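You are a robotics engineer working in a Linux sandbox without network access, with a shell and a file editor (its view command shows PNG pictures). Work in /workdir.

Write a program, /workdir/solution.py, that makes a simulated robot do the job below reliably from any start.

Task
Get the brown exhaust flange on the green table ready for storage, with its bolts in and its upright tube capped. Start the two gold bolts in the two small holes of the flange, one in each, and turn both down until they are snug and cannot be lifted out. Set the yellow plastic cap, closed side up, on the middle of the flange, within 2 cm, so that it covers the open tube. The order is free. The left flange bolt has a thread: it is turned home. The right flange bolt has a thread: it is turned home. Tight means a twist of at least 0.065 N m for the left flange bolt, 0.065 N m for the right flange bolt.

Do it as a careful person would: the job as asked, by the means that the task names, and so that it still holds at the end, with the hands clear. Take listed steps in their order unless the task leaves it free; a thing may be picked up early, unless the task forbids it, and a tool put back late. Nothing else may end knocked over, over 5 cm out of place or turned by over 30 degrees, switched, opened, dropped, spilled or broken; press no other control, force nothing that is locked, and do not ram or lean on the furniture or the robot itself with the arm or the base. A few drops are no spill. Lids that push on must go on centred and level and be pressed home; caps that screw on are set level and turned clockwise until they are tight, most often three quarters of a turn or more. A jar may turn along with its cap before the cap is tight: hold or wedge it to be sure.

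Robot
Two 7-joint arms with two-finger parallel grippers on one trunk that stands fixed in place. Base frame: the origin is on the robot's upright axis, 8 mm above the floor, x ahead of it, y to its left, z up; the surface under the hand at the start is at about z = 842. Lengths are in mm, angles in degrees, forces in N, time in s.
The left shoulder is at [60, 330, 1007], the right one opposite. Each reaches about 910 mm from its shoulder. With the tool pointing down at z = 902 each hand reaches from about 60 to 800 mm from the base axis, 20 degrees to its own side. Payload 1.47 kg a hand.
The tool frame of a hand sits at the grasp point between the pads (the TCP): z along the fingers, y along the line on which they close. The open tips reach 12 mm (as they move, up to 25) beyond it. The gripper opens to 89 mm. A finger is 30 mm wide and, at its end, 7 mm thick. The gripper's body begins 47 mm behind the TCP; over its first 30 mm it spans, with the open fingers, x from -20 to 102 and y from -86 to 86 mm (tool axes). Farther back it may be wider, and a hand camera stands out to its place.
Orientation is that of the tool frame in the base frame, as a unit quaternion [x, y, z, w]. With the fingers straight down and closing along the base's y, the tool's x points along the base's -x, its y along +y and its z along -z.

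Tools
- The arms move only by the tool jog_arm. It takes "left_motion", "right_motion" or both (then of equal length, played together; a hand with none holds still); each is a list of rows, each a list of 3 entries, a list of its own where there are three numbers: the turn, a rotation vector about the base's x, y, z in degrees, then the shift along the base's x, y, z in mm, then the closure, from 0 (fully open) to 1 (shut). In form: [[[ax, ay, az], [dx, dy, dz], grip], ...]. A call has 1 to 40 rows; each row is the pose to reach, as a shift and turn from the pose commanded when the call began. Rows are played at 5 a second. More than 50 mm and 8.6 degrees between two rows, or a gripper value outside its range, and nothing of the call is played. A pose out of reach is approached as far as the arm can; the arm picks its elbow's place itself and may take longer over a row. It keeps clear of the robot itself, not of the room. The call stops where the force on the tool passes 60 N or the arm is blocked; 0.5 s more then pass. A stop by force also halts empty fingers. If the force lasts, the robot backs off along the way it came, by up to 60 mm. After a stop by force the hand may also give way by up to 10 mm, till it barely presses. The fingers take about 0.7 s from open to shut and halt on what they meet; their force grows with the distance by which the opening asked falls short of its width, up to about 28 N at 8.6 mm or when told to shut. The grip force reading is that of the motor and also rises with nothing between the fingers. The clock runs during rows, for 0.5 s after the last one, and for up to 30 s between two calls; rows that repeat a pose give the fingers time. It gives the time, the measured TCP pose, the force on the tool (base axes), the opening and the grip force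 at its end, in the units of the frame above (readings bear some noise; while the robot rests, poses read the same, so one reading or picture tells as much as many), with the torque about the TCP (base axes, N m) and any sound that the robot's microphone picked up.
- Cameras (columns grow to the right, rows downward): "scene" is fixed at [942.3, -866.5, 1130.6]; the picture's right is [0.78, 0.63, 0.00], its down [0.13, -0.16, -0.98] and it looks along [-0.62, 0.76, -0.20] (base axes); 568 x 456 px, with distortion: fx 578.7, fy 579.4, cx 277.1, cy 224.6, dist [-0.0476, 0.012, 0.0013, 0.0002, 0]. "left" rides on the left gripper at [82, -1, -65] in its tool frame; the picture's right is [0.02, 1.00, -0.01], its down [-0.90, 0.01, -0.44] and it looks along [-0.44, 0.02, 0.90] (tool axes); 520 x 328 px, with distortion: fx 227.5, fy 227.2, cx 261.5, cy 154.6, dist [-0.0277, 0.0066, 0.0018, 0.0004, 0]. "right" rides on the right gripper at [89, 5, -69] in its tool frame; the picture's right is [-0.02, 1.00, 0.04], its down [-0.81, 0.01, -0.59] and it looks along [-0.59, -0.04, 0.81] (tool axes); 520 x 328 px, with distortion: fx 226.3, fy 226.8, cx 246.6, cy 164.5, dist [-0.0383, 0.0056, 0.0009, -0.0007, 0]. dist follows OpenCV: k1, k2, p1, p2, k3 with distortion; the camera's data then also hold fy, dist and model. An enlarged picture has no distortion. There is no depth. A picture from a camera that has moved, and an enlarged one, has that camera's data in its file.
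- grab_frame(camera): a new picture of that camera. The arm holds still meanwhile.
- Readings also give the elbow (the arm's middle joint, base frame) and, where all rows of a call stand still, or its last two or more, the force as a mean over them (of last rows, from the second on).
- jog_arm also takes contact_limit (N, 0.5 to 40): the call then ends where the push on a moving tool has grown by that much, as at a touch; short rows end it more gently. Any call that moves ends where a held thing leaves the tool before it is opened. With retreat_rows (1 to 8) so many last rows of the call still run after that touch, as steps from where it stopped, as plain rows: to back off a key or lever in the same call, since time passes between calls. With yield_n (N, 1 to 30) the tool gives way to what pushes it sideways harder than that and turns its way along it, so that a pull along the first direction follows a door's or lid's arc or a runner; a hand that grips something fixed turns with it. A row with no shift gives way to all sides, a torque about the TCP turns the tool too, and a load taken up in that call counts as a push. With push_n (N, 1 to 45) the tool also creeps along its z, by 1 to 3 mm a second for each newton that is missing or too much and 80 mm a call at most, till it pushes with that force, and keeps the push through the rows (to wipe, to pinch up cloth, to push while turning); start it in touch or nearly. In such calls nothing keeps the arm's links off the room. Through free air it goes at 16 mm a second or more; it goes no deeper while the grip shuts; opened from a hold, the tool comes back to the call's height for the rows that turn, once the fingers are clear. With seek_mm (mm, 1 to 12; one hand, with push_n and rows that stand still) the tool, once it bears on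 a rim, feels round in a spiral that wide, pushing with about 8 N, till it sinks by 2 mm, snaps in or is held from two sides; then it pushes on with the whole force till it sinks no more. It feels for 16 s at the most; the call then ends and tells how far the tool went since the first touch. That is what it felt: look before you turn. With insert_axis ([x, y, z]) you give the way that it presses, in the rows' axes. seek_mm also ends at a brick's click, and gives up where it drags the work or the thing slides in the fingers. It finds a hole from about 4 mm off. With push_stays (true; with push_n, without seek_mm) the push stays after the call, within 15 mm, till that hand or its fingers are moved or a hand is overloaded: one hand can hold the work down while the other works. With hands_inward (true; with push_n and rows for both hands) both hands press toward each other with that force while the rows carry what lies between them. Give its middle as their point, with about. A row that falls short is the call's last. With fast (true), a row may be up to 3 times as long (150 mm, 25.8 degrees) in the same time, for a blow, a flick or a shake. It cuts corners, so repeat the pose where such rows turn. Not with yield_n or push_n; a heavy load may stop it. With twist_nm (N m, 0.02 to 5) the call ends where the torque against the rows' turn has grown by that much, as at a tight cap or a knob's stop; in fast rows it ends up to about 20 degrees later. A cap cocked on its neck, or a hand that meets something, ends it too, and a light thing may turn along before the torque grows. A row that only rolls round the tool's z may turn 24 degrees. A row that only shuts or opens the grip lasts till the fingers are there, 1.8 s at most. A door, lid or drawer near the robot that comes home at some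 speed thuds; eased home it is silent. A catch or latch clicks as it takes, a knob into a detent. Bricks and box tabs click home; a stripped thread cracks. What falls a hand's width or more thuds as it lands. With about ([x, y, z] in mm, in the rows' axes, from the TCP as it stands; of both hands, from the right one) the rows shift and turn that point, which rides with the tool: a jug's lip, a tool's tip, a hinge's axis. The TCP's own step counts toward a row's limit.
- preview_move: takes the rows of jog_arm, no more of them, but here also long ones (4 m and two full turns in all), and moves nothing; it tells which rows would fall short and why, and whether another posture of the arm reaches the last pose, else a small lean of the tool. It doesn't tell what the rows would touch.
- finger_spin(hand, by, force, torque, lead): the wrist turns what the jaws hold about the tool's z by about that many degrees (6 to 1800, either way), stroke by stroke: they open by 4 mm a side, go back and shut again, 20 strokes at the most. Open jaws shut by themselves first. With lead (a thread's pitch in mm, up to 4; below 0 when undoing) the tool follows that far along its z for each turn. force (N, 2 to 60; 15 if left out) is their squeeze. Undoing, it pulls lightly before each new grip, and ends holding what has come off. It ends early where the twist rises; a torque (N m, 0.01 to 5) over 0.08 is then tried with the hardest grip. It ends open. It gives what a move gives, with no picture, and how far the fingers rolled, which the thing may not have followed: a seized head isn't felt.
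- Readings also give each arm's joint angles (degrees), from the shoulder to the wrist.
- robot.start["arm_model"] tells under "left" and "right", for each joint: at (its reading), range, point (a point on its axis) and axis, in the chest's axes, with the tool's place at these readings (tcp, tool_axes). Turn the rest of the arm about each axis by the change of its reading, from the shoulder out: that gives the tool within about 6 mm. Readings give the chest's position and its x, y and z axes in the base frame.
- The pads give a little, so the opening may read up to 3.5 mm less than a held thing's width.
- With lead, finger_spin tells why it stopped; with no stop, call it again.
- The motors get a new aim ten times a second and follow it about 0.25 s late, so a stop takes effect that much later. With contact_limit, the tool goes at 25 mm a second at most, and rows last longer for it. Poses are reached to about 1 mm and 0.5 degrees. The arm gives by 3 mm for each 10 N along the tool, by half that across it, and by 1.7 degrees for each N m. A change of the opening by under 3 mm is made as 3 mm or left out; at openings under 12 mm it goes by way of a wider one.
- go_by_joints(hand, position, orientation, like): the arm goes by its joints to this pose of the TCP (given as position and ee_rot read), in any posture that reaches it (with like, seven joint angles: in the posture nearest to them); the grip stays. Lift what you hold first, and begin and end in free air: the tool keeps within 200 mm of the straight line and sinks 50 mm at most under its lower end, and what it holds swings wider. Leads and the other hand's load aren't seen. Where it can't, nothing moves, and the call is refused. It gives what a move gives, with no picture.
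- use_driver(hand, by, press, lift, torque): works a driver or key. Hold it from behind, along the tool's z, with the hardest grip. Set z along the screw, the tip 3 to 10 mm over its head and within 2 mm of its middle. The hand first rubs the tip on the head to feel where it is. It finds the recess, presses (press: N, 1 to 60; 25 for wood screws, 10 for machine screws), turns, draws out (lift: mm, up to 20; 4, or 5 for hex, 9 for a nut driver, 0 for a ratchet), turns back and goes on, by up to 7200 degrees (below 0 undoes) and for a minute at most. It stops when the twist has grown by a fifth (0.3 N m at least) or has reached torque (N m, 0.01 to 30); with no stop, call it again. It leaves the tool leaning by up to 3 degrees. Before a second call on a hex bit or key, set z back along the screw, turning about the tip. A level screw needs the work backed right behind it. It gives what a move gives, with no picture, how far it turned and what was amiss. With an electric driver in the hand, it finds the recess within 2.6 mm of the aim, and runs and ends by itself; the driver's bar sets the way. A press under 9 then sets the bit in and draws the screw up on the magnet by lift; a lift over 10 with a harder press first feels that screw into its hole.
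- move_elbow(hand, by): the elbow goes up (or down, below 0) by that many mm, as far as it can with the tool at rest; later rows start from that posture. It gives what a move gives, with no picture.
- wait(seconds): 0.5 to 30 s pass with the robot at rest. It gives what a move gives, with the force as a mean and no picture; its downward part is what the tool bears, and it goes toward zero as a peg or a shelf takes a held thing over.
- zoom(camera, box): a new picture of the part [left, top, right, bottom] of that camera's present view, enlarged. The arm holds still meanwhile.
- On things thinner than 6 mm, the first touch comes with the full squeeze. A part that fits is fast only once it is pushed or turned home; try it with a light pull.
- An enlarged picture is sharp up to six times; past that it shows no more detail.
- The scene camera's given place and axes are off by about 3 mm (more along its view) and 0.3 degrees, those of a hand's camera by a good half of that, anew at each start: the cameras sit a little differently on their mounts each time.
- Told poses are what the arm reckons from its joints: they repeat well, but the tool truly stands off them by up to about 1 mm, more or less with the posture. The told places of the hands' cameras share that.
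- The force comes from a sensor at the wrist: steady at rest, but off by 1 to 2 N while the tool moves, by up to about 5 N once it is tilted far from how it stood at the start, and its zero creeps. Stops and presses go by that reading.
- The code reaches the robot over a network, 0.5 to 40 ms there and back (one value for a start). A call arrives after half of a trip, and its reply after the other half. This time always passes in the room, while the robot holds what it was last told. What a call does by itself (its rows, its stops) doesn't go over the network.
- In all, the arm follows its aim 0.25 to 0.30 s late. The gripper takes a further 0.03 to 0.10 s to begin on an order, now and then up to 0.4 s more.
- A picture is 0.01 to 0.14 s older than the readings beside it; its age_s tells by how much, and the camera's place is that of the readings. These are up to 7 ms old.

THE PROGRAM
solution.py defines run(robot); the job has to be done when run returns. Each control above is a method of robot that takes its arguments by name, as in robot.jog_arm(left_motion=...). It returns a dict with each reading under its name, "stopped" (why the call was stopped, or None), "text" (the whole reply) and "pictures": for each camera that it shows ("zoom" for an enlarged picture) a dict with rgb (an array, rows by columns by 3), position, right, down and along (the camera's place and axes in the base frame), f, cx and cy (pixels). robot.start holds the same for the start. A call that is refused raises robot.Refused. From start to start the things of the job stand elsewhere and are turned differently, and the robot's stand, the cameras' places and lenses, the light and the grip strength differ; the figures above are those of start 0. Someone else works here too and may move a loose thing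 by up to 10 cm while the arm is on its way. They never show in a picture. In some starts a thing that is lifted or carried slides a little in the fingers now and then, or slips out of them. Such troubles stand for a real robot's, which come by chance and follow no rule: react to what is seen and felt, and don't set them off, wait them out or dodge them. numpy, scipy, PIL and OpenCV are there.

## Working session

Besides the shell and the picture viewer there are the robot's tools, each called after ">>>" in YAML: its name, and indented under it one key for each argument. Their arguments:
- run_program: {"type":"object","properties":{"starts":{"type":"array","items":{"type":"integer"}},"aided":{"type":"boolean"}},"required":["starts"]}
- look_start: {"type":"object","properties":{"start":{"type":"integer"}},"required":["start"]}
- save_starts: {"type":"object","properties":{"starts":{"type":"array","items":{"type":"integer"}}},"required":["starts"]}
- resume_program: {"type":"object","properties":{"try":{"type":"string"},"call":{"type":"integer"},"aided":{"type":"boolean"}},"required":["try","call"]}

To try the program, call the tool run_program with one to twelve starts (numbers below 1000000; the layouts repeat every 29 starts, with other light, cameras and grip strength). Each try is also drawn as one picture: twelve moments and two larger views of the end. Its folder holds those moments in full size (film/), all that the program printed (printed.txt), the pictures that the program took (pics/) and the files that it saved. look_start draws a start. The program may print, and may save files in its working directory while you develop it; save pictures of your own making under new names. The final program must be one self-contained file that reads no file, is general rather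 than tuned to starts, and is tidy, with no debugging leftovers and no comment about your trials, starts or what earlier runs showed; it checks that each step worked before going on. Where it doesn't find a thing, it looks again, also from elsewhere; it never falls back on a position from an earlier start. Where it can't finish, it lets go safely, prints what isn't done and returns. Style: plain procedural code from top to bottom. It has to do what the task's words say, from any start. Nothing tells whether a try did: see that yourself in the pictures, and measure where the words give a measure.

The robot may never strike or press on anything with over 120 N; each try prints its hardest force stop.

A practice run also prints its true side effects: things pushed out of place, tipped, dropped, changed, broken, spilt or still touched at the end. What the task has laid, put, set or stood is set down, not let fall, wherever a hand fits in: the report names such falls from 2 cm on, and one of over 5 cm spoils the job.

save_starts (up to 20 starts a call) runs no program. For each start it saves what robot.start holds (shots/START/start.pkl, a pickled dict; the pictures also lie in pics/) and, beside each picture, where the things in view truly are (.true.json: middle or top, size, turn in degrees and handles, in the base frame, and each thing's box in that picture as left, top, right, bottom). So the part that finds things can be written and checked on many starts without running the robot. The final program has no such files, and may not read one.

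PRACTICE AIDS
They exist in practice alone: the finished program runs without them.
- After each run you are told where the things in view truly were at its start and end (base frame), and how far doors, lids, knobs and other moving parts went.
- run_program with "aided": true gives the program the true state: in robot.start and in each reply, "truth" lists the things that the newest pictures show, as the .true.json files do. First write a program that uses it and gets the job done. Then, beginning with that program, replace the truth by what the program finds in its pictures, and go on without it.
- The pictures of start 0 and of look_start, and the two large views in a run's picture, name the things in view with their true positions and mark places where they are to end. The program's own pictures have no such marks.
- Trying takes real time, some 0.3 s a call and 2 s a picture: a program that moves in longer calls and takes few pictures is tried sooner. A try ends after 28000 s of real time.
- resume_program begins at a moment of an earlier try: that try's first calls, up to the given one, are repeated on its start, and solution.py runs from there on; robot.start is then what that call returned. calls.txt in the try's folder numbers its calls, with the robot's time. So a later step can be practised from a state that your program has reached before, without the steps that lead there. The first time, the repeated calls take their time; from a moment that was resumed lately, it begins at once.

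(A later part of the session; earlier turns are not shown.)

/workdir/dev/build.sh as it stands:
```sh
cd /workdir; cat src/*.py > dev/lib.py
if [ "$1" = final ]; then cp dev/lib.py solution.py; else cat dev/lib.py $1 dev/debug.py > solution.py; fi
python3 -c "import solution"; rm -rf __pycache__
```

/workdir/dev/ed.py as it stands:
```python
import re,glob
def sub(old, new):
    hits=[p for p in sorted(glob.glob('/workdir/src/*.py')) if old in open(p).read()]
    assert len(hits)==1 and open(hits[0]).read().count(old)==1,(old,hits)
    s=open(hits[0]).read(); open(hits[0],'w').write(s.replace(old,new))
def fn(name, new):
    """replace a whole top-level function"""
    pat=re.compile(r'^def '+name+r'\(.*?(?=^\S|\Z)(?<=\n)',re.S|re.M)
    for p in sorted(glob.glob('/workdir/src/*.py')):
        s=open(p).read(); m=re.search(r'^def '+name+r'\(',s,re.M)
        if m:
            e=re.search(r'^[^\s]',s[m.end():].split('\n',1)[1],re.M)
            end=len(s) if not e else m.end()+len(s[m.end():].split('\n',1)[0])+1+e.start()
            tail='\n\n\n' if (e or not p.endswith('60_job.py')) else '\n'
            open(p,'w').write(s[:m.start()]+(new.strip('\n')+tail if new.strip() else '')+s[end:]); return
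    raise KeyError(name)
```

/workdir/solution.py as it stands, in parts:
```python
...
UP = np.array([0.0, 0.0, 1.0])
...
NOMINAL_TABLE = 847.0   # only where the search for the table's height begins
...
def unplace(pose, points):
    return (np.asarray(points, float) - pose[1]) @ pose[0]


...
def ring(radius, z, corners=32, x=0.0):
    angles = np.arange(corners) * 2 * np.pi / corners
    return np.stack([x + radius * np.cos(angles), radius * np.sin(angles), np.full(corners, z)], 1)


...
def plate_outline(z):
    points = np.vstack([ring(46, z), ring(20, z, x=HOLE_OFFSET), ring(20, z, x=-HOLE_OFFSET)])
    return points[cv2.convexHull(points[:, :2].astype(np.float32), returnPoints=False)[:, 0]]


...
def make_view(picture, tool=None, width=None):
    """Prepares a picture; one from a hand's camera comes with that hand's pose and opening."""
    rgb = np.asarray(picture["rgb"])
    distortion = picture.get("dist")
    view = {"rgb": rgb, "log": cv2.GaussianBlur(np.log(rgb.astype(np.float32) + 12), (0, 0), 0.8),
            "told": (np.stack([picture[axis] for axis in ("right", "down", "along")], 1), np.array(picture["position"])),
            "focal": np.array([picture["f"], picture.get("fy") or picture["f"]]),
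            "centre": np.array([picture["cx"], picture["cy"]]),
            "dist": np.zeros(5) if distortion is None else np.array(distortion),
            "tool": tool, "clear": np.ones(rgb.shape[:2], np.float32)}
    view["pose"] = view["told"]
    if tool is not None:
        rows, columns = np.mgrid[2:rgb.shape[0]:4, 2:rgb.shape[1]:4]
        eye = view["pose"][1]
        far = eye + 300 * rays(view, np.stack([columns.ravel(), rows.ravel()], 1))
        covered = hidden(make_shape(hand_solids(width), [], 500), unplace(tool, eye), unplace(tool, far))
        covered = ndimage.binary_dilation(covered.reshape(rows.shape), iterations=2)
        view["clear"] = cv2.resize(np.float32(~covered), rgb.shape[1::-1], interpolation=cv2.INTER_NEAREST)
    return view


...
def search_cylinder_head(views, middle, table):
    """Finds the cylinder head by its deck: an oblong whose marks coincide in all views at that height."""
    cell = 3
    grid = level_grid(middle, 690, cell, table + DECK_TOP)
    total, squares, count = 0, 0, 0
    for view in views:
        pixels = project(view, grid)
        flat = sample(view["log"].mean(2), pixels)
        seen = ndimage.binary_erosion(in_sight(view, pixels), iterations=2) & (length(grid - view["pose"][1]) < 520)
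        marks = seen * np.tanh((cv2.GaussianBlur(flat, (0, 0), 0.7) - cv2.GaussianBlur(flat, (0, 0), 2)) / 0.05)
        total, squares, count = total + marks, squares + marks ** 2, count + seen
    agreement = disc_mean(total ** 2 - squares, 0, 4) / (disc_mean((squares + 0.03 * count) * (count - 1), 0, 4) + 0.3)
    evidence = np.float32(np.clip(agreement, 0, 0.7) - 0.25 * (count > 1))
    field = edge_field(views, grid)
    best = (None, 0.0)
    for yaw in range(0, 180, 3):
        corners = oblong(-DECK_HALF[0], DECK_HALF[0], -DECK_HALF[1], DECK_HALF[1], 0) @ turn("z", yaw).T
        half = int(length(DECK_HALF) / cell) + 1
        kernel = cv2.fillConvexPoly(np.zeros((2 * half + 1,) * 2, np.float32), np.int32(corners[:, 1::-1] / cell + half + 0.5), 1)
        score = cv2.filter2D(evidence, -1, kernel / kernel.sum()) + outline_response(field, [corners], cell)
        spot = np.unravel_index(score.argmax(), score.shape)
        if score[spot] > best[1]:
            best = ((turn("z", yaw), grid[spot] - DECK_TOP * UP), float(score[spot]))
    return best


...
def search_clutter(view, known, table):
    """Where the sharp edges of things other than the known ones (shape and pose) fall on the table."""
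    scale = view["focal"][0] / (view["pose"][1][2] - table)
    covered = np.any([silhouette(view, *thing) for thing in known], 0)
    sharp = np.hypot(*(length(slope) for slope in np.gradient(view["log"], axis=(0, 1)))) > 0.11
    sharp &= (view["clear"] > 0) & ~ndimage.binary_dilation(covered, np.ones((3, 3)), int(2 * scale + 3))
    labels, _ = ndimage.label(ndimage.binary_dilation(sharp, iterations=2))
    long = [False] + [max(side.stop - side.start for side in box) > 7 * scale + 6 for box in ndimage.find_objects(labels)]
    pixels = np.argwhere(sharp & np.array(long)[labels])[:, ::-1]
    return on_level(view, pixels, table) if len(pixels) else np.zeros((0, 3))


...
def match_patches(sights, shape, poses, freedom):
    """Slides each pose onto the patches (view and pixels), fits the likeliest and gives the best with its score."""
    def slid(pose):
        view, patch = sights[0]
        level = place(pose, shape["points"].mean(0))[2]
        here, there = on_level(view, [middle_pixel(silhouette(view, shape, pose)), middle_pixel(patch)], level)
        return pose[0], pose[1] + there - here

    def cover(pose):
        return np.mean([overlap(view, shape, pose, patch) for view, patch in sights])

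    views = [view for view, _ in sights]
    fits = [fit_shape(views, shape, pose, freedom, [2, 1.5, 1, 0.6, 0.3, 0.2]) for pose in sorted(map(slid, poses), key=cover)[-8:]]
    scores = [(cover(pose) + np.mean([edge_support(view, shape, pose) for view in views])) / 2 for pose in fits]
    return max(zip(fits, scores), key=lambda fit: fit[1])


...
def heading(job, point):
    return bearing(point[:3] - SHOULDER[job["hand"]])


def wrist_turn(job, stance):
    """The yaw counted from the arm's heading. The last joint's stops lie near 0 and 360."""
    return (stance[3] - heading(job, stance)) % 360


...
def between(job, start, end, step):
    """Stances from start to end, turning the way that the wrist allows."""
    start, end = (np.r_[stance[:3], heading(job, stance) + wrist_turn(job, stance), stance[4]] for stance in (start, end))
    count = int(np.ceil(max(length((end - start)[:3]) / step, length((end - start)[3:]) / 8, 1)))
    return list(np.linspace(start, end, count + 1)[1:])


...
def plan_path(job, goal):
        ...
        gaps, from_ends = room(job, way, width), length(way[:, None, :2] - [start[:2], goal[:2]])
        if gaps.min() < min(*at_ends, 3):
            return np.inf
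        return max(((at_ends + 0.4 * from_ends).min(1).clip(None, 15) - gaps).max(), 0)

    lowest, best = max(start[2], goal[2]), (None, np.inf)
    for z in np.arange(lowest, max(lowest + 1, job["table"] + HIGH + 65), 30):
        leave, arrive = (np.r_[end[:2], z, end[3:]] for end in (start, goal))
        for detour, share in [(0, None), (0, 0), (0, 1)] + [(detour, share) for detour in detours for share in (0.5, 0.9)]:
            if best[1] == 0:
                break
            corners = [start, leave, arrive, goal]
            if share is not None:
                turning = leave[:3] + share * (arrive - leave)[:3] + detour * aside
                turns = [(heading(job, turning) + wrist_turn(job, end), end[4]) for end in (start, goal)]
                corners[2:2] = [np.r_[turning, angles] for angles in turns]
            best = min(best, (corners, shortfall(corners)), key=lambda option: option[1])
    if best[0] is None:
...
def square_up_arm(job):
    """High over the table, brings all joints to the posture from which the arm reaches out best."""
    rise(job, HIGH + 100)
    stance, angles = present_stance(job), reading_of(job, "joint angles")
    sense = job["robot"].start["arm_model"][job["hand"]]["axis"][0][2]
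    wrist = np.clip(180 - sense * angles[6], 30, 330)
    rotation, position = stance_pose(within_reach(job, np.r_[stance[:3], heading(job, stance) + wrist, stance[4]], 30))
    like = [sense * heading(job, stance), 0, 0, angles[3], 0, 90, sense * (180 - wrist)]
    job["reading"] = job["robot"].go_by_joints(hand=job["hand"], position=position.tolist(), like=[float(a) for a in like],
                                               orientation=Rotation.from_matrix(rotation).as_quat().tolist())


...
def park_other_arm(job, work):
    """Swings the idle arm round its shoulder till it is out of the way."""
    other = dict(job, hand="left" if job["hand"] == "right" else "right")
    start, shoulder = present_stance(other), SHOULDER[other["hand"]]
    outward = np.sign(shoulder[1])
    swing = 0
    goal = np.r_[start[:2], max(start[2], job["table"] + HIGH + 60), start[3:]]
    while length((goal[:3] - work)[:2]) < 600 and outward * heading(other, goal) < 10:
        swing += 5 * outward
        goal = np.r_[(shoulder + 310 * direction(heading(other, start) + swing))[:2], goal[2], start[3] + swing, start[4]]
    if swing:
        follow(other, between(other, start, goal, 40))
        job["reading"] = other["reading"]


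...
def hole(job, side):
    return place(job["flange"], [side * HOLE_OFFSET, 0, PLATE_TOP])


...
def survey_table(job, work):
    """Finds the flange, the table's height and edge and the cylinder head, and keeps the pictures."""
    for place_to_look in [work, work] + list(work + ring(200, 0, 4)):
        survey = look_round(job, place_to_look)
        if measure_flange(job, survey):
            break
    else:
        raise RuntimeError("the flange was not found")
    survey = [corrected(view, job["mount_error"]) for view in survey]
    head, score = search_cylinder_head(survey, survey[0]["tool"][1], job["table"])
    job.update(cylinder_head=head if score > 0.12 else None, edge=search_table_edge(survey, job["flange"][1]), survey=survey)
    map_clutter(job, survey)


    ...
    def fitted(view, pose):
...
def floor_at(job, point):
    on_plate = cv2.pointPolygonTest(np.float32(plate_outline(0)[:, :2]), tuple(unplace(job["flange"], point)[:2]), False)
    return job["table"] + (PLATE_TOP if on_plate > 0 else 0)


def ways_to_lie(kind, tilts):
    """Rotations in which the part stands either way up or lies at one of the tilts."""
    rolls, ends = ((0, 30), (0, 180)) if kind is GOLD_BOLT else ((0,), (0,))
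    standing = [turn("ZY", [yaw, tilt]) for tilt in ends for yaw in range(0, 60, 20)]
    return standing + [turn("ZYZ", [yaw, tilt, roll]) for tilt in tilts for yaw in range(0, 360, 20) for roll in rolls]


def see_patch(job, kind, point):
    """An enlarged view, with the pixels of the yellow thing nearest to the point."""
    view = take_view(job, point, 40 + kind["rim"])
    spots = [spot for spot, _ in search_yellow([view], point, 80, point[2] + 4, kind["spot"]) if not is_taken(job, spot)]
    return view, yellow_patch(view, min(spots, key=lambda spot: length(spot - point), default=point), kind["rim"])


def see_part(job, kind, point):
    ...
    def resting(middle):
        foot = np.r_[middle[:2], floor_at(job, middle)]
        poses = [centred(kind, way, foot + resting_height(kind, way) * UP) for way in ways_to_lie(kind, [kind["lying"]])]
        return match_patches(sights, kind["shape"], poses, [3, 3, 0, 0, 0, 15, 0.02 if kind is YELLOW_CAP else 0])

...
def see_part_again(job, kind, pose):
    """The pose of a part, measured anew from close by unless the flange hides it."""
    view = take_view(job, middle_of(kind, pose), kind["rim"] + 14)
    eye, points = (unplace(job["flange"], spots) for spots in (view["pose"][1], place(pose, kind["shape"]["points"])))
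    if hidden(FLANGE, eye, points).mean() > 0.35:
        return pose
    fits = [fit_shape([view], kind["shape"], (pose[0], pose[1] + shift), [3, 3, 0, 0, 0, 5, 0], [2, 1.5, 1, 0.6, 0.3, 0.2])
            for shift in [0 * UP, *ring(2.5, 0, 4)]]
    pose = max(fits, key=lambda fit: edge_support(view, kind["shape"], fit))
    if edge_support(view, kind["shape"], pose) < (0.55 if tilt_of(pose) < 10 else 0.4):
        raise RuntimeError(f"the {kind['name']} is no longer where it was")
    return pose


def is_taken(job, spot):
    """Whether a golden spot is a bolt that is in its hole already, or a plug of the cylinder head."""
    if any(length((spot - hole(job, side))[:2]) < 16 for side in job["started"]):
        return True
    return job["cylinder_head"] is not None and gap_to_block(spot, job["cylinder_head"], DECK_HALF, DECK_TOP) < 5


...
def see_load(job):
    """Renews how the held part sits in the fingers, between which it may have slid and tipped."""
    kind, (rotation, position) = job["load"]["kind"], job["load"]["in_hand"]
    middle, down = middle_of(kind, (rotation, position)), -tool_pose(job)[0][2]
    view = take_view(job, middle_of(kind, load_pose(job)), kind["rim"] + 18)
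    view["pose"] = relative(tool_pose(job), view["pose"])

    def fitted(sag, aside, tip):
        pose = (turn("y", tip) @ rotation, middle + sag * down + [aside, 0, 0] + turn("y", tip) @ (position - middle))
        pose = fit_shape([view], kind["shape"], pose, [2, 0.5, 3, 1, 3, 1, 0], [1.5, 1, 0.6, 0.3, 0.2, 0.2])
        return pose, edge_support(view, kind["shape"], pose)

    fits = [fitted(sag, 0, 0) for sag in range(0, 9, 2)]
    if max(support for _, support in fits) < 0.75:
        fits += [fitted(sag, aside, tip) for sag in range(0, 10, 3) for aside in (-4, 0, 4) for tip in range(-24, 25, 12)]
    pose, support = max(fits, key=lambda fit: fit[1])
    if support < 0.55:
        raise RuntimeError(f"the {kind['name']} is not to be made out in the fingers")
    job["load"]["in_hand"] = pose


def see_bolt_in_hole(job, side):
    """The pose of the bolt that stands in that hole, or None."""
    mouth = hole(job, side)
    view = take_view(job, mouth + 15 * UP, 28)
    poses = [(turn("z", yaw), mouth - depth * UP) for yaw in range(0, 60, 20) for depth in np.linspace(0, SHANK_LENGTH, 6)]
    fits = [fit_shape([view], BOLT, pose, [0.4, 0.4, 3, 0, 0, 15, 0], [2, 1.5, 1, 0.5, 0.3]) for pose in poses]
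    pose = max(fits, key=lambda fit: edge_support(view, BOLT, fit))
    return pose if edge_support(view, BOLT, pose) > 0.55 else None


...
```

```bash
cd /workdir && sed -n 1130,1692p solution.py | head -c 29900
```

```text
    return score > GOOD_MATCH and length(pose[1] - rim) < 6 and tilt_of(pose) < 8


# ---------------------------------------------------------------- choosing grasps

GRIP_OVER_COLLAR = 3.0
HEAD_GRIP = COLLAR_TOP + GRIP_OVER_COLLAR + tip_reach(HEAD_WIDTH)   # the TCP over the tip of a held bolt
REGRIP_WIDTH = 25.0     # passes the corners of a bolt's head and still misses the tube
OPEN_BY = 16.0          # how much wider than a part the fingers stand on their way to it and from it
LEANS = np.arange(-35, 66, 5)


def ranked(job, stances, width, at_flange=False):
    """The stances that will do, first those with the most room and reach and the least lean."""
    stances = [stance for stance in stances if abs(wrist_turn(job, stance) - 180) < 155 - 0.6 * abs(stance[4])
               and spare_reach(job, shifted(stance, 30 * UP)) > 3]
    rooms = room(job, stances, width + OPEN_BY, at_flange) if stances else []
    merits = [min(gap, 24) + min(spare_reach(job, stance), 25) / 2 - abs(stance[4]) / 4
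              - abs(wrist_turn(job, stance) - 180) * (0.01 + abs(stance[4]) / 1000) for stance, gap in zip(stances, rooms)]
    return [stances[i] for i in np.argsort(merits)[::-1] if rooms[i] >= 3]


def varied(job, options):
    """The options, beginning with another one after each setback."""
    first = job["setbacks"] % max(len(options), 1)
    return options[first:] + options[:first]


def best_of(stances, what):
    if not stances:
        raise LookupError(f"the hand cannot get to {what}")
    return stances[0]


def rim_width(kind, pose):
    return 2 * kind["rim"] * length(pose[0][0])


def rim_grasps(job, kind, pose, new_tilt=None):
    """Stances that pinch the part's rim so that it can be put down at a new tilt, or from any side just to move it.

    The pads reach as far past the middle as the ground allows, both now and then.
    """
    tilt, middle, grasps = tilt_of(pose), middle_of(kind, pose), []
    change = 0 if new_tilt is None else tilt - new_tilt
    heights = (middle[2] - floor_at(job, middle) - 1, resting_height(kind, turn("y", tilt - change)))
    offsets = np.arange(-9.0, 9.1)
    ways = [bearing(pose[0][:, 2])] if change and 10 < tilt < 170 else range(0, 360, 15)
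    for sense in (1, -1) if change > 10 else (1,):
        for lean in LEANS:
            leans = np.array([lean, np.clip(lean - sense * change, *LEANS[[0, -1]])])
            depths = np.min([(height - (PAD_HALF + np.sign(angle) * offsets) * abs(np.sin(angle))) / np.cos(angle)
                             for angle, height in zip(np.radians(leans), heights)], 0).clip(None, 9)
            best = (depths - 0.05 * abs(offsets)).argmax()
            for pick in (best, 0, -1) if new_tilt is None and lean == 0 else (best,):
                if depths[pick] > 3 and abs(lean - sense * change - leans[1]) < 6:
                    in_hand = [offsets[pick], 0, tip_reach(rim_width(kind, pose)) - depths[pick]]
                    grasps += [stance_holding(middle, way + 90 - 90 * sense, lean, in_hand) for way in ways]
    return grasps


def stance_holding(point, yaw, lean, in_hand):
    """The stance that brings a point given in the tool frame to the point given in the base frame."""
    stance = np.r_[point, yaw, lean]
    return shifted(stance, -stance_pose(stance)[0] @ in_hand)


def lean_for(in_hand, tilt=0):
    """The hand's lean that brings a part, held as given, to that tilt."""
    upright = np.degrees(np.arctan2(in_hand[0][0, 2], -in_hand[0][2, 2]))
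    lean = min(wrap(upright + tilt), wrap(upright - tilt), key=lambda lean: abs(lean - LEANS.mean()))
    return np.clip(lean, *LEANS[[0, -1]])


def setting_stance(kind, in_hand, foot, yaw, lean):
    """The stance in which the part, held as given, touches the ground with its middle over that point of it."""
    stance = stance_holding(foot, yaw, lean, middle_of(kind, in_hand))
    return shifted(stance, (foot[2] - lowest_point(kind, compose(stance_pose(stance), in_hand))) * UP)


def setting_stances(kind, in_hand, foot, lean):
    return [setting_stance(kind, in_hand, foot, yaw, lean) for yaw in range(0, 360, 15)]


def capping_stances(job, in_hand):
    stances = setting_stances(YELLOW_CAP, in_hand, place(job["flange"], TUBE_TOP * UP), lean_for(in_hand))
    return ranked(job, stances, 2 * CAP_RADIUS, at_flange=True)


def next_tilt(kind, pose):
    """A part that is upside down goes by way of its side."""
    return kind["lying"] if tilt_of(pose) > kind["lying"] + 15 else 0


def useful_grasps(job, kind, pose):
    """Grasps with which the part can be fitted, or, if it is not upright, be brought nearer to that on the spot."""
    if kind is GOLD_BOLT and tilt_of(pose) < 10:
        grasps = [np.r_[pose[1] + HEAD_GRIP * UP, bearing(pose[0][:, 0]) + yaw, 0] for yaw in range(0, 360, 60)]
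        return ranked(job, grasps, HEAD_WIDTH)
    tilt, width = next_tilt(kind, pose), rim_width(kind, pose)
    foot = np.r_[middle_of(kind, pose)[:2], job["table"]]

    def has_goal(grasp):
        in_hand = relative(stance_pose(grasp), pose)
        if tilt_of(pose) < 10:
            return capping_stances(job, in_hand)
        return ranked(job, setting_stances(kind, in_hand, foot, lean_for(in_hand, tilt)), width)

    return [grasp for grasp in ranked(job, rim_grasps(job, kind, pose, tilt), width)[:8] if has_goal(grasp)]


def plan_rearranging(job, kind, pose, spots):
    """A grasp, its width, and the stance in which the part is then put down better than it lies."""
    for tilt in [next_tilt(kind, pose), None] if tilt_of(pose) > 10 else [None]:
        width = max(rim_width(kind, pose), BOLT_LENGTH if tilt is None and tilt_of(pose) > 10 else 0)
        for grasp in varied(job, ranked(job, rim_grasps(job, kind, pose, tilt), width)[:4]):
            in_hand = relative(stance_pose(grasp), pose)
            lean = grasp[4] if tilt is None else lean_for(in_hand, tilt)
            for spot in varied(job, spots):
                for goal in ranked(job, setting_stances(kind, in_hand, spot, lean), width):
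                    if useful_grasps(job, kind, compose(stance_pose(goal), in_hand)):
                        return grasp, width, goal
    raise LookupError(f"the {kind['name']} lies where the fingers cannot take it")


# ---------------------------------------------------------------- picking up and putting down

def take_hold(job, kind, pose, grasp, width, new_place=None):
    """Grips the part, to fit it or to take it to a new place. It is looked at from close by, in case it has moved."""
    job["asked_width"] = width + OPEN_BY
    travel(job, shifted(grasp, 30 * UP))
    for go in (lower, trim):
        seen = see_part_again(job, kind, pose)
        pose, grasp = seen, shifted(grasp, middle_of(kind, seen) - middle_of(kind, pose))
        go(job, grasp)
    least = width if new_place is None else 0.6 * rim_width(kind, pose)
    set_opening(job, least - 12)
    if not least - 3.5 < reading_of(job, "width") < width + 3:
        raise RuntimeError(f"the fingers did not close on the {kind['name']} as they should")
    job["load"] = {"kind": kind, "width": reading_of(job, "width"), "in_hand": relative(tool_pose(job), pose),
                   "ready": new_place is None, "origin": grasp, "rest": grasp if new_place is None else new_place}


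def lower(job, goal):
    """Goes the last stretch to the goal, on which nothing should be met."""
    slide(job, goal, 5, contact_limit=5)
    if tool_pose(job)[1][2] > goal[2] + 2.5:
        raise RuntimeError("the hand met something on its way down")


def lift_load(job):
    slide(job, shifted(present_stance(job), CARRY * UP), 4)


def touch_down(job, foot, yaw):
    """Brings the load upright over that point and lowers it till it is felt to rest."""
    seat = setting_stance(job["load"]["kind"], job["load"]["in_hand"], foot, yaw, lean_for(job["load"]["in_hand"]))
    if length((seat - present_stance(job))[:2]) > 10:
        slide(job, shifted(seat, CARRY * UP), 15)
    lower(job, shifted(seat, 4 * UP))
    trim(job, shifted(seat, 4 * UP))
    if not slide(job, shifted(seat, -6 * UP), 0.7, contact_limit=3):
        raise RuntimeError(f"the {job['load']['kind']['name']} met nothing where it should have come to rest")


def let_go(job, margin=OPEN_BY):
    if job["load"]:
        job["last_seen"], job["load"] = middle_of(job["load"]["kind"], load_pose(job)), None
    set_opening(job, reading_of(job, "width") + margin)


def put_down(job):
    """Sets what the hand may hold down at its new place, or, once that has failed, where it came from."""
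    if job["load"]:
        rest, job["load"]["rest"] = job["load"]["rest"], job["load"]["origin"]
        lift_load(job)
        travel(job, shifted(rest, CARRY * UP))
        slide(job, shifted(rest, -CARRY * UP), 0.7, contact_limit=3)
        let_go(job)
        rise(job, tool_pose(job)[1][2] - job["table"] + 50)


def roomy_spots(job, views, middle):
    """Some spots of bare table in easy reach, first those with the most space round them and a short way."""
    options = []
    for spot, space in search_bare_table(views, np.r_[middle[:2], job["table"]], job["clutter"]):
        space = min(space, gap_to_flange(job, spot), from_edge(job, spot) / 2)
        if space > 33 and 30 < spare_reach(job, np.r_[spot + 90 * UP, 0, 0]) < 360:
            way = length((spot - middle)[:2])
            options.append((spot, min(space, 70) - way / 10 + (100 if way < 1 else 0)))
    spots = []
    for spot, _ in sorted(options, key=lambda option: -option[1]):
        if len(spots) < 12 and all(length(spot - other) > 35 for other in spots):
            spots.append(spot)
    return spots


def rearrange(job, kind, pose):
    """Takes up a part that has fallen over, or stands too far off or too near other things."""
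    views = look_round(job, middle_of(kind, pose))
    map_clutter(job, views, (kind["shape"], pose))
    take_hold(job, kind, pose, *plan_rearranging(job, kind, pose, roomy_spots(job, views, middle_of(kind, pose))))


def fetch(job, kind, target):
    """Ends with such a part from near the target held the way in which it is fitted."""
    for _ in range(6):
        if job["load"] and job["load"]["ready"] and job["load"]["kind"] is kind:
            return
        put_down(job)
        pose = find_part(job, kind, target)
        grasps = varied(job, useful_grasps(job, kind, pose)[:3]) if tilt_of(pose) < 10 else []
        if grasps:
            take_hold(job, kind, pose, grasps[0], HEAD_WIDTH if kind is GOLD_BOLT else rim_width(kind, pose))
        else:
            rearrange(job, kind, pose)
    raise RuntimeError(f"the {kind['name']} could not be brought to stand where it can be taken")


# ---------------------------------------------------------------- the bolts

def free_turns(job, mouth):
    """The longest run of wrist turns, 5 degrees apart, in which the hand has room over a hole at that point."""
    turns = np.arange(25, 336, 5)
    stances = [np.r_[mouth + (HEAD_GRIP - SHANK_LENGTH) * UP, heading(job, mouth) + wrist, 0] for wrist in turns]
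    runs, _ = ndimage.label(room(job, stances, REGRIP_WIDTH, at_flange=True) > 10)
    return turns[runs == 1 + np.bincount(runs, minlength=2)[1:].argmax()]


def can_work_at(job, mouth, margin):
    return (spare_reach(job, np.r_[mouth + (HEAD_GRIP + 23) * UP, 0, 0]) > 2 + margin
            and len(free_turns(job, mouth)) > 15 + margin)


def turning_range(job, side):
    """The least and the greatest wrist turn between which the hand can turn a bolt in that hole."""
    if not can_work_at(job, hole(job, side), 0):
        raise RuntimeError("the hand has no room to turn a bolt in that hole")
    return free_turns(job, hole(job, side))[[0, -1]]


def move_flange(job, shift, degrees):
    """Slides and turns the flange on the table by its tube."""
    def over_tube():
        top = place(job["flange"], (TUBE_TOP + 10 + tip_reach(2 * TUBE_RADIUS)) * UP)
        stances = [np.r_[top, bearing(job["flange"][0][:, 0]) + yaw, 0] for yaw in (0, 30, 150, 180, 210, 330)]
        return best_of(ranked(job, stances, 2 * TUBE_RADIUS, at_flange=True), "the flange's tube")

    job["asked_width"] = 2 * TUBE_RADIUS + OPEN_BY
    grip = shifted(hover_over_flange(job, over_tube), -30 * UP)
    lower(job, grip)
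    set_opening(job, 2 * TUBE_RADIUS - 10)
    slide(job, grip + np.r_[shift, degrees, 0], 4, contact_limit=10)
    job["slack"] -= round(length((tool_pose(job)[1] - grip[:3])[:2]))
    let_go(job)
    rise(job, 110)
    see_flange(job)


def make_room_to_work(job, sides):
    """If the hand cannot turn a bolt in these holes, slides the flange a little."""
    if all(can_work_at(job, hole(job, side), 0 if job["load"] else 3) for side in sides):
        return
    put_down(job)
    views = look_round(job, job["flange"][1])
    see_flange(job)
    map_clutter(job, views)
    outline = place(job["flange"], FLANGE["points"])

    def space(shift):
        swept = np.vstack([outline + 0.6 * shift, outline + shift])
        return min(job["clutter"].query(swept[:, :2])[0].min(), from_edge(job, job["flange"][1] + shift) - 50)

    for distance in range(8, job["slack"] + 1, 4):
        shifts = [shift for shift in ring(distance, 0, 24)
                  if all(can_work_at(job, hole(job, side) + shift, 10) for side in sides) and space(shift) > 2]
        if shifts:
            move_flange(job, max(shifts, key=space), 0)
            return
    raise LookupError("the flange lies where the hand cannot turn the bolts")


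def turn_flange_back(job, first_pose):
    """If the flange has turned far along with the bolts, turns it back to how it lay."""
    def turned():
        return wrap(bearing(job["flange"][0][:, 0]) - bearing(first_pose[0][:, 0]), 180)

    if abs(turned()) > FLANGE_TWIST:
        put_down(job)
        move_flange(job, 0 * UP, -turned())
    if abs(turned()) > FLANGE_TWIST:
        raise RuntimeError("the flange did not follow the hand")


def over_hole(job, side, wrist):
    """The stance that holds a bolt well over the hole, as near to that wrist turn as there is room for."""
    wrist = np.clip(wrist, *turning_range(job, side))
    return np.r_[hole(job, side) + (HEAD_GRIP + (CARRY + 2 if job["load"] else 23)) * UP, heading(job, hole(job, side)) + wrist, 0]


def feel_height(job):
    """Touches the flange's plate with the fingertips, which ties the camera's heights to the hand's."""
    side = min((1, -1), key=lambda side: length(hole(job, side) - SHOULDER[job["hand"]]))
    job["asked_width"] = HEAD_WIDTH
    touch = hover_over_flange(job, lambda: over_hole(job, side, 180))
    touch[2] = hole(job, side)[2] + tip_reach(HEAD_WIDTH)
    lower(job, shifted(touch, 9 * UP))
    if not slide(job, shifted(touch, -9 * UP), 0.8, contact_limit=3):
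        raise RuntimeError("the plate was not felt where it was seen")
    error = (tool_pose(job)[1][2] - touch[2]) * UP
    job["mount_error"] = job["mount_error"] + np.r_[error @ lens_at(job, tool_pose(job))["pose"][0], 0, 0, 0]
    job.update(table=job["table"] + error[2], flange=(job["flange"][0], job["flange"][1] + error))
    rise(job, 100)


def roll_steps(degrees, sink=0.0, pace=22):
    """Steps that turn the upright hand about its own axis."""
    count = max(1, int(np.ceil(abs(degrees) / pace)))
    return [(share * degrees * UP, -share * sink * UP) for share in np.arange(1, count + 1) / count]


def ease_off(job):
    """Lets go of a push or a pull along the upright."""
    for _ in range(4):
        excess = reading_of(job, "force")[2] - job["hanging"]
        if abs(excess) > 2:
            jog(job, [(0 * UP, GIVE * excess * UP)] * 2)


def holds_fast(job):
    """Pulls lightly on what the fingers hold, and tells whether it stays down."""
    level = tool_pose(job)[1][2]
    for _ in range(15):
        push = reading_of(job, "force")[2] - job["hanging"]
        if push < -2:
            ease_off(job)
            return True
        if tool_pose(job)[1][2] > level + 3:
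            break
        jog(job, [(0 * UP, (0.8 + GIVE * max(push, 0)) * UP)] * 3)
    return False


def stand_on_hole(job, side):
    """Brings the tip of the held bolt down on the hole, with the tube out of the camera's way and a stroke to spare."""
    def awkwardness(wrist):
        from_tube = wrap(heading(job, hole(job, side)) + wrist - bearing(hole(job, -side) - hole(job, side)))
        return abs(wrist - wrist_turn(job, present_stance(job))) + 3 * max(55 - abs(from_tube), 0)

    job["started"].discard(side)
    lift_load(job)
    least, most = turning_range(job, side)
    wrist = min(range(min(least + 130, most), most + 1, 5), key=awkwardness)
    yaw = hover_over_flange(job, lambda: over_hole(job, side, wrist))[3]
    see_load(job)
    job["started"].add(side)
    touch_down(job, hole(job, side), yaw)


def catch_thread(job, side):
    """Turns the held bolt under a light push, and tells whether a pull then shows that the thread holds."""
    stroke = wrist_turn(job, present_stance(job)) - turning_range(job, side)[0]
    jog(job, [(0 * UP, 0 * UP)] * 3, push_n=5)
    jog(job, roll_steps(-stroke), push_n=5, twist_nm=0.06)
    return holds_fast(job)


def start_bolt(job, side):
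    """Ends with a bolt caught in the thread. One that has slid in the fingers is gripped anew on the hole."""
    fetch(job, GOLD_BOLT, 2 * hole(job, side) - hole(job, -side))
    stand_on_hole(job, side)
    rotation, tip = job["load"]["in_hand"]
    if length(tip[:2]) < 1.8 and length(rotation[:2, 2]) < np.radians(3.5):
        if not catch_thread(job, side):
            raise RuntimeError("the thread did not catch")
    let_go(job, REGRIP_WIDTH - HEAD_WIDTH)


def meet_started_bolt(job, side):
    """Brings the open fingers round the head of the bolt in that hole, and gives the bolt's pose."""
    job["asked_width"] = REGRIP_WIDTH
    if length(tool_pose(job)[1] - hole(job, side) - (HEAD_GRIP - 7) * UP) > 16:
        hover_over_flange(job, lambda: over_hole(job, side, 180))
    else:
        see_flange(job)
    bolt = see_bolt_in_hole(job, side)
    if bolt is None:
        job["started"].discard(side)
        raise RuntimeError("the bolt is not in its hole")
    grip = np.r_[bolt[1] + HEAD_GRIP * UP, present_stance(job)[3], 0]
    lower(job, grip)
    trim(job, grip)
    return bolt


def regrip(job, most, to_flats):
    """Turns the open hand back as far as it may and grips the head's flats. Gives the torque reading without load."""
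    back = most + 5 - wrist_turn(job, present_stance(job))
    steps = roll_steps(back - (back - to_flats) % 60)
    if jog(job, steps + steps[-1:]):
        raise RuntimeError("the open hand met something as it turned back")
    idle = reading_of(job, "moment")[2]
    set_opening(job, 0)
    if abs(reading_of(job, "width") - HEAD_WIDTH) > 1.8:
        raise RuntimeError("the fingers missed the flats of the bolt")
    return idle


def turn_home(job, side):
    """Runs the bolt down in quick strokes till its collar is near the plate, and snugs it in slow ones.

    Strokes of half a turn are left out: after them a new grip does not centre the head on the pads.
    """
    least, most = turning_range(job, side)
    if most - least < 240:
        most = min(most, least + 160)
    for _ in range(12):
        bolt = meet_started_bolt(job, side)
        gap = bolt[1][2] + SHANK_LENGTH - hole(job, side)[2]
        idle = regrip(job, most, bearing(bolt[0][:, 0]) - present_stance(job)[3])
        for _ in range(40):
            stroke = wrist_turn(job, present_stance(job)) - least
            gap -= PITCH * stroke / 360
            if gap < 1.3 or jog(job, roll_steps(-stroke, PITCH * stroke / 360), twist_nm=0.07):
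                break
            set_opening(job, REGRIP_WIDTH)
            idle = regrip(job, most, 0)
        snug = gap < 1.3 and final_stroke(job, least, idle)
        set_opening(job, REGRIP_WIDTH)
        if snug:
            return
    raise RuntimeError("the bolt turns without getting tight")


def final_stroke(job, least, idle):
    """Turns slowly, and in small steps once the collar rubs. Tells whether the bolt got snug.

    The hand presses down meanwhile, or the light flange would turn along.
    """
    still, twists = [(0 * UP, 0 * UP)] * 5, [0.0]
    jog(job, still, push_n=10)
    rubs = jog(job, roll_steps(least - wrist_turn(job, present_stance(job)), pace=8), push_n=10, twist_nm=0.04)
    if rubs or reading_of(job, "moment")[2] - idle > 0.035:
        jog(job, still, push_n=25)
        while len(twists) < 10 and max(twists) < FIRM and wrist_turn(job, present_stance(job)) > least - 10:
            jog(job, [(-1.2 * UP, 0 * UP)] + [(-2.4 * UP, 0 * UP)] * 2)
            twists.append(reading_of(job, "moment")[2] - idle)
    ease_off(job)
    return max(twists) >= FIRM or (len(twists) == 10 and min(twists[-3:]) > SNUG)


def fit_bolt(job, side):
    make_room_to_work(job, {1, -1} - job["started"] | {side})
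    if job["load"] or side not in job["started"]:
        start_bolt(job, side)
    turn_home(job, side)
    rise(job, 90)
    see_flange(job)
    bolt = see_bolt_in_hole(job, side)
    if bolt is None or bolt[1][2] + SHANK_LENGTH - hole(job, side)[2] > 2.2:
        raise RuntimeError("the bolt's collar is not down on the plate")
    job["tight"].add(side)


# ---------------------------------------------------------------- the cap

def fit_cap(job):
    def over_tube():
        return held_back(shifted(best_of(capping_stances(job, job["load"]["in_hand"]), "the tube"), (CARRY + 2) * UP))

    fetch(job, YELLOW_CAP, job["flange"][1])
    lift_load(job)
    yaw = hover_over_flange(job, over_tube)[3]
    see_load(job)
    touch_down(job, place(job["flange"], TUBE_TOP * UP), yaw)
    let_go(job)
    rise(job, 135)
    see_flange(job, capped=True)
    if not cap_is_on_tube(job):
        raise RuntimeError("the cap does not lie level on the tube")


# ---------------------------------------------------------------- the job

def back_off(job):
    """After a setback: lets go of anything that is not free to be lifted, and takes the hand clear of the work."""
    if holds_fast(job) if job["load"] else job["asked_width"] < reading_of(job, "width") - 2:
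        let_go(job, 8)
    if not job["load"]:
        rise(job, 95)
    if (np.abs(reading_of(job, "joint angles"))[:5] > [150, 90, 150, 172, 150]).any():
        square_up_arm(job)
    pause(job, 1)


def withdraw(job):
    """Sets down what the hand may still hold, at the worst right below it, and takes the hand up and away."""
    if job["load"] and job["setbacks"] > 1:
        slide(job, shifted(present_stance(job), (job["table"] - tool_pose(job)[1][2]) * UP), 2, contact_limit=3)
        let_go(job)
    put_down(job)
    rise(job, HIGH)


def attempt(job, what, tries, step, *arguments):
    """Runs a step of the job, anew after each setback, and tells whether it got done.

    After a LookupError, by which the step says that it sees no way at all, fewer
    tries are left, and the hand feels its way closer to the things beside it.
    """
    job.update(setbacks=0, berth=2, last_seen=None)
    while job["setbacks"] < tries:
        try:
            if job["unsettled"]:
                back_off(job)
                job["unsettled"] = False
            step(job, *arguments)
            return True
        except (RuntimeError, LookupError, ValueError, job["robot"].Refused) as setback:
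            print(f"{what}: {setback}")
            job.update(setbacks=job["setbacks"] + 1, unsettled=True)
            if isinstance(setback, LookupError):
                tries, job["berth"] = tries - 3, job["berth"] - 3
    return False


def begin(robot):
    """Finds roughly where the work is in the first pictures and picks the arm that reaches it best."""
    job = {"robot": robot, "reading": robot.start, "asked_width": FULL_WIDTH, "mount_error": np.zeros(6), "hanging": 0.0,
           "table": NOMINAL_TABLE, "flange": None, "cylinder_head": None, "clutter": None, "load": None,
           "started": set(), "tight": set(), "slack": FLANGE_SLACK, "unsettled": False}
    pictures = robot.start["pictures"]
    views = [make_view(pictures[hand], tool_pose(dict(job, hand=hand)), FULL_WIDTH) for hand in SHOULDER]
    views.append(make_view(pictures["scene"]))
    flange, _ = search_flange(views, [350, 0], 1000, NOMINAL_TABLE + np.array([-8, 0, 8]))
    caps = search_yellow(views, flange[1], 420, flange[1][2] + 12, YELLOW_CAP["spot"])
    work = (flange[1] + (caps[0][0] if caps else flange[1])) / 2
    job["hand"] = min(SHOULDER, key=lambda hand: length((work + flange[1]) / 2 - SHOULDER[hand]))
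    lens = make_view(pictures[job["hand"]], tool_pose(job), 0.0)
    job.update(lens=lens, mount=relative(lens["tool"], lens["told"]))
    return job, work


def get_ready(job, work):
    park_other_arm(job, work)
    square_up_arm(job)


def run(robot):
    job, work = begin(robot)
    undone = ["the bolts", "the cap"]
    if not attempt(job, "getting ready", 2, get_ready, work):
        print("going on with the arms as they stand")
    if attempt(job, "looking over the table", 3, survey_table, work):
        if not attempt(job, "feeling the height", 4, feel_height):
            print("going by the heights that the camera gives")
        far = max((1, -1), key=lambda side: length(hole(job, side) - SHOULDER[job["hand"]]))
        steps = [("the far bolt", 14, fit_bolt, far), ("the near bolt", 14, fit_bolt, -far),
                 ("turning the flange back", 3, turn_flange_back, job["flange"]), ("the cap", 14, fit_cap)]
        undone = [step[0] for step in steps if not attempt(job, *step)]
    if not attempt(job, "taking the hand away", 4, withdraw):
        undone.append("taking the hand away")
    print("not done: " + ", ".join(undone) if undone else "done")
```

```bash
cd /workdir && cp solution.py dev/before_wrap.py && cd dev && python3 - <<'EOF'
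from ed import *
sub('''("right", "down", "along")], 1), np.array(picture["position"])),''','''("right", "down", "along")], 1),
                     np.array(picture["position"])),''')
sub('''np.float32), np.int32(corners[:, 1::-1] / cell + half + 0.5), 1)''','''np.float32),
                                    np.int32(corners[:, 1::-1] / cell + half + 0.5), 1)''')
sub(''' > 7 * scale + 6 for box in ndimage.find_objects(labels)]''',''' > 7 * scale + 6
                      for box in ndimage.find_objects(labels)]''')
sub('''0.3, 0.2]) for pose in sorted(map(slid, poses), key=cover)[-8:]]''','''0.3, 0.2])
            for pose in sorted(map(slid, poses), key=cover)[-8:]]''')
sub('''wrist_turn(job, stance), stance[4]] for stance in (start, end))''','''wrist_turn(job, stance), stance[4]]
                  for stance in (start, end))''')
sub('''        for detour, share in [(0, None), (0, 0), (0, 1)] + [(detour, share) for detour in detours for share in (0.5, 0.9)]:''',
'''        for detour, share in [(0, None), (0, 0), (0, 1)] + [(detour, share) for detour in detours
                                                            for share in (0.5, 0.9)]:''')
sub('''position=position.tolist(), like=[float(a) for a in like],
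''','''position=position.tolist(),
                                               like=[float(a) for a in like],
''')
sub('''swing))[:2], goal[2], start[3] + swing, start[4]]''','''swing))[:2], goal[2],
                     start[3] + swing, start[4]]''')
sub('''if score > 0.12 else None, edge=search_table_edge''','''if score > 0.12 else None,
               edge=search_table_edge''')
sub('''[:, :2]), tuple(unplace(job["flange"], point)[:2]), False)''','''[:, :2]),
                                    tuple(unplace(job["flange"], point)[:2]), False)''')
sub('''kind["spot"]) if not is_taken(job, spot)]''','''kind["spot"])
             if not is_taken(job, spot)]''')
sub('''* UP) for way in ways_to_lie(kind, [kind["lying"]])]''','''* UP)
                 for way in ways_to_lie(kind, [kind["lying"]])]''')
sub('''[3, 3, 0, 0, 0, 5, 0], [2, 1.5, 1, 0.6, 0.3, 0.2])
            for shift in [0 * UP, *ring(2.5, 0, 4)]]''','''[3, 3, 0, 0, 0, 5, 0],
                      [2, 1.5, 1, 0.6, 0.3, 0.2]) for shift in [0 * UP, *ring(2.5, 0, 4)]]''')
sub('''fits += [fitted(sag, aside, tip) for sag in range(0, 10, 3)''','''fits += [fitted(sag, aside, tip)
                 for sag in range(0, 10, 3)''')
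sub('''mouth - depth * UP) for yaw in range(0, 60, 20)''','''mouth - depth * UP)
             for yaw in range(0, 60, 20)''')
sub('''abs(stance[4]) / 1000) for stance, gap in zip(stances, rooms)]''','''abs(stance[4]) / 1000)
              for stance, gap in zip(stances, rooms)]''')
sub('''else 23)) * UP, heading(job, hole(job, side)) + wrist, 0]''','''else 23)) * UP,
                 heading(job, hole(job, side)) + wrist, 0]''')
sub('''np.zeros(6), "hanging": 0.0,
           "table": NOMINAL_TABLE, "flange": None, "cylinder_head": None, "clutter": None, "load": None,
           "started"''','''np.zeros(6),
           "hanging": 0.0, "table": NOMINAL_TABLE, "flange": None, "cylinder_head": None, "clutter": None,
           "load": None, "started"''')
EOF
cd /workdir && sh dev/build.sh final && python3 -c "
import ast
print(ast.dump(ast.parse(open('solution.py').read()))==ast.dump(ast.parse(open('dev/before_wrap.py').read())))"; awk 'length>120' solution.py | wc -l; md5sum solution.py
```

```text
True
0
2fbc9fbc251f25b37b4e96d120aac3a2  solution.py
```

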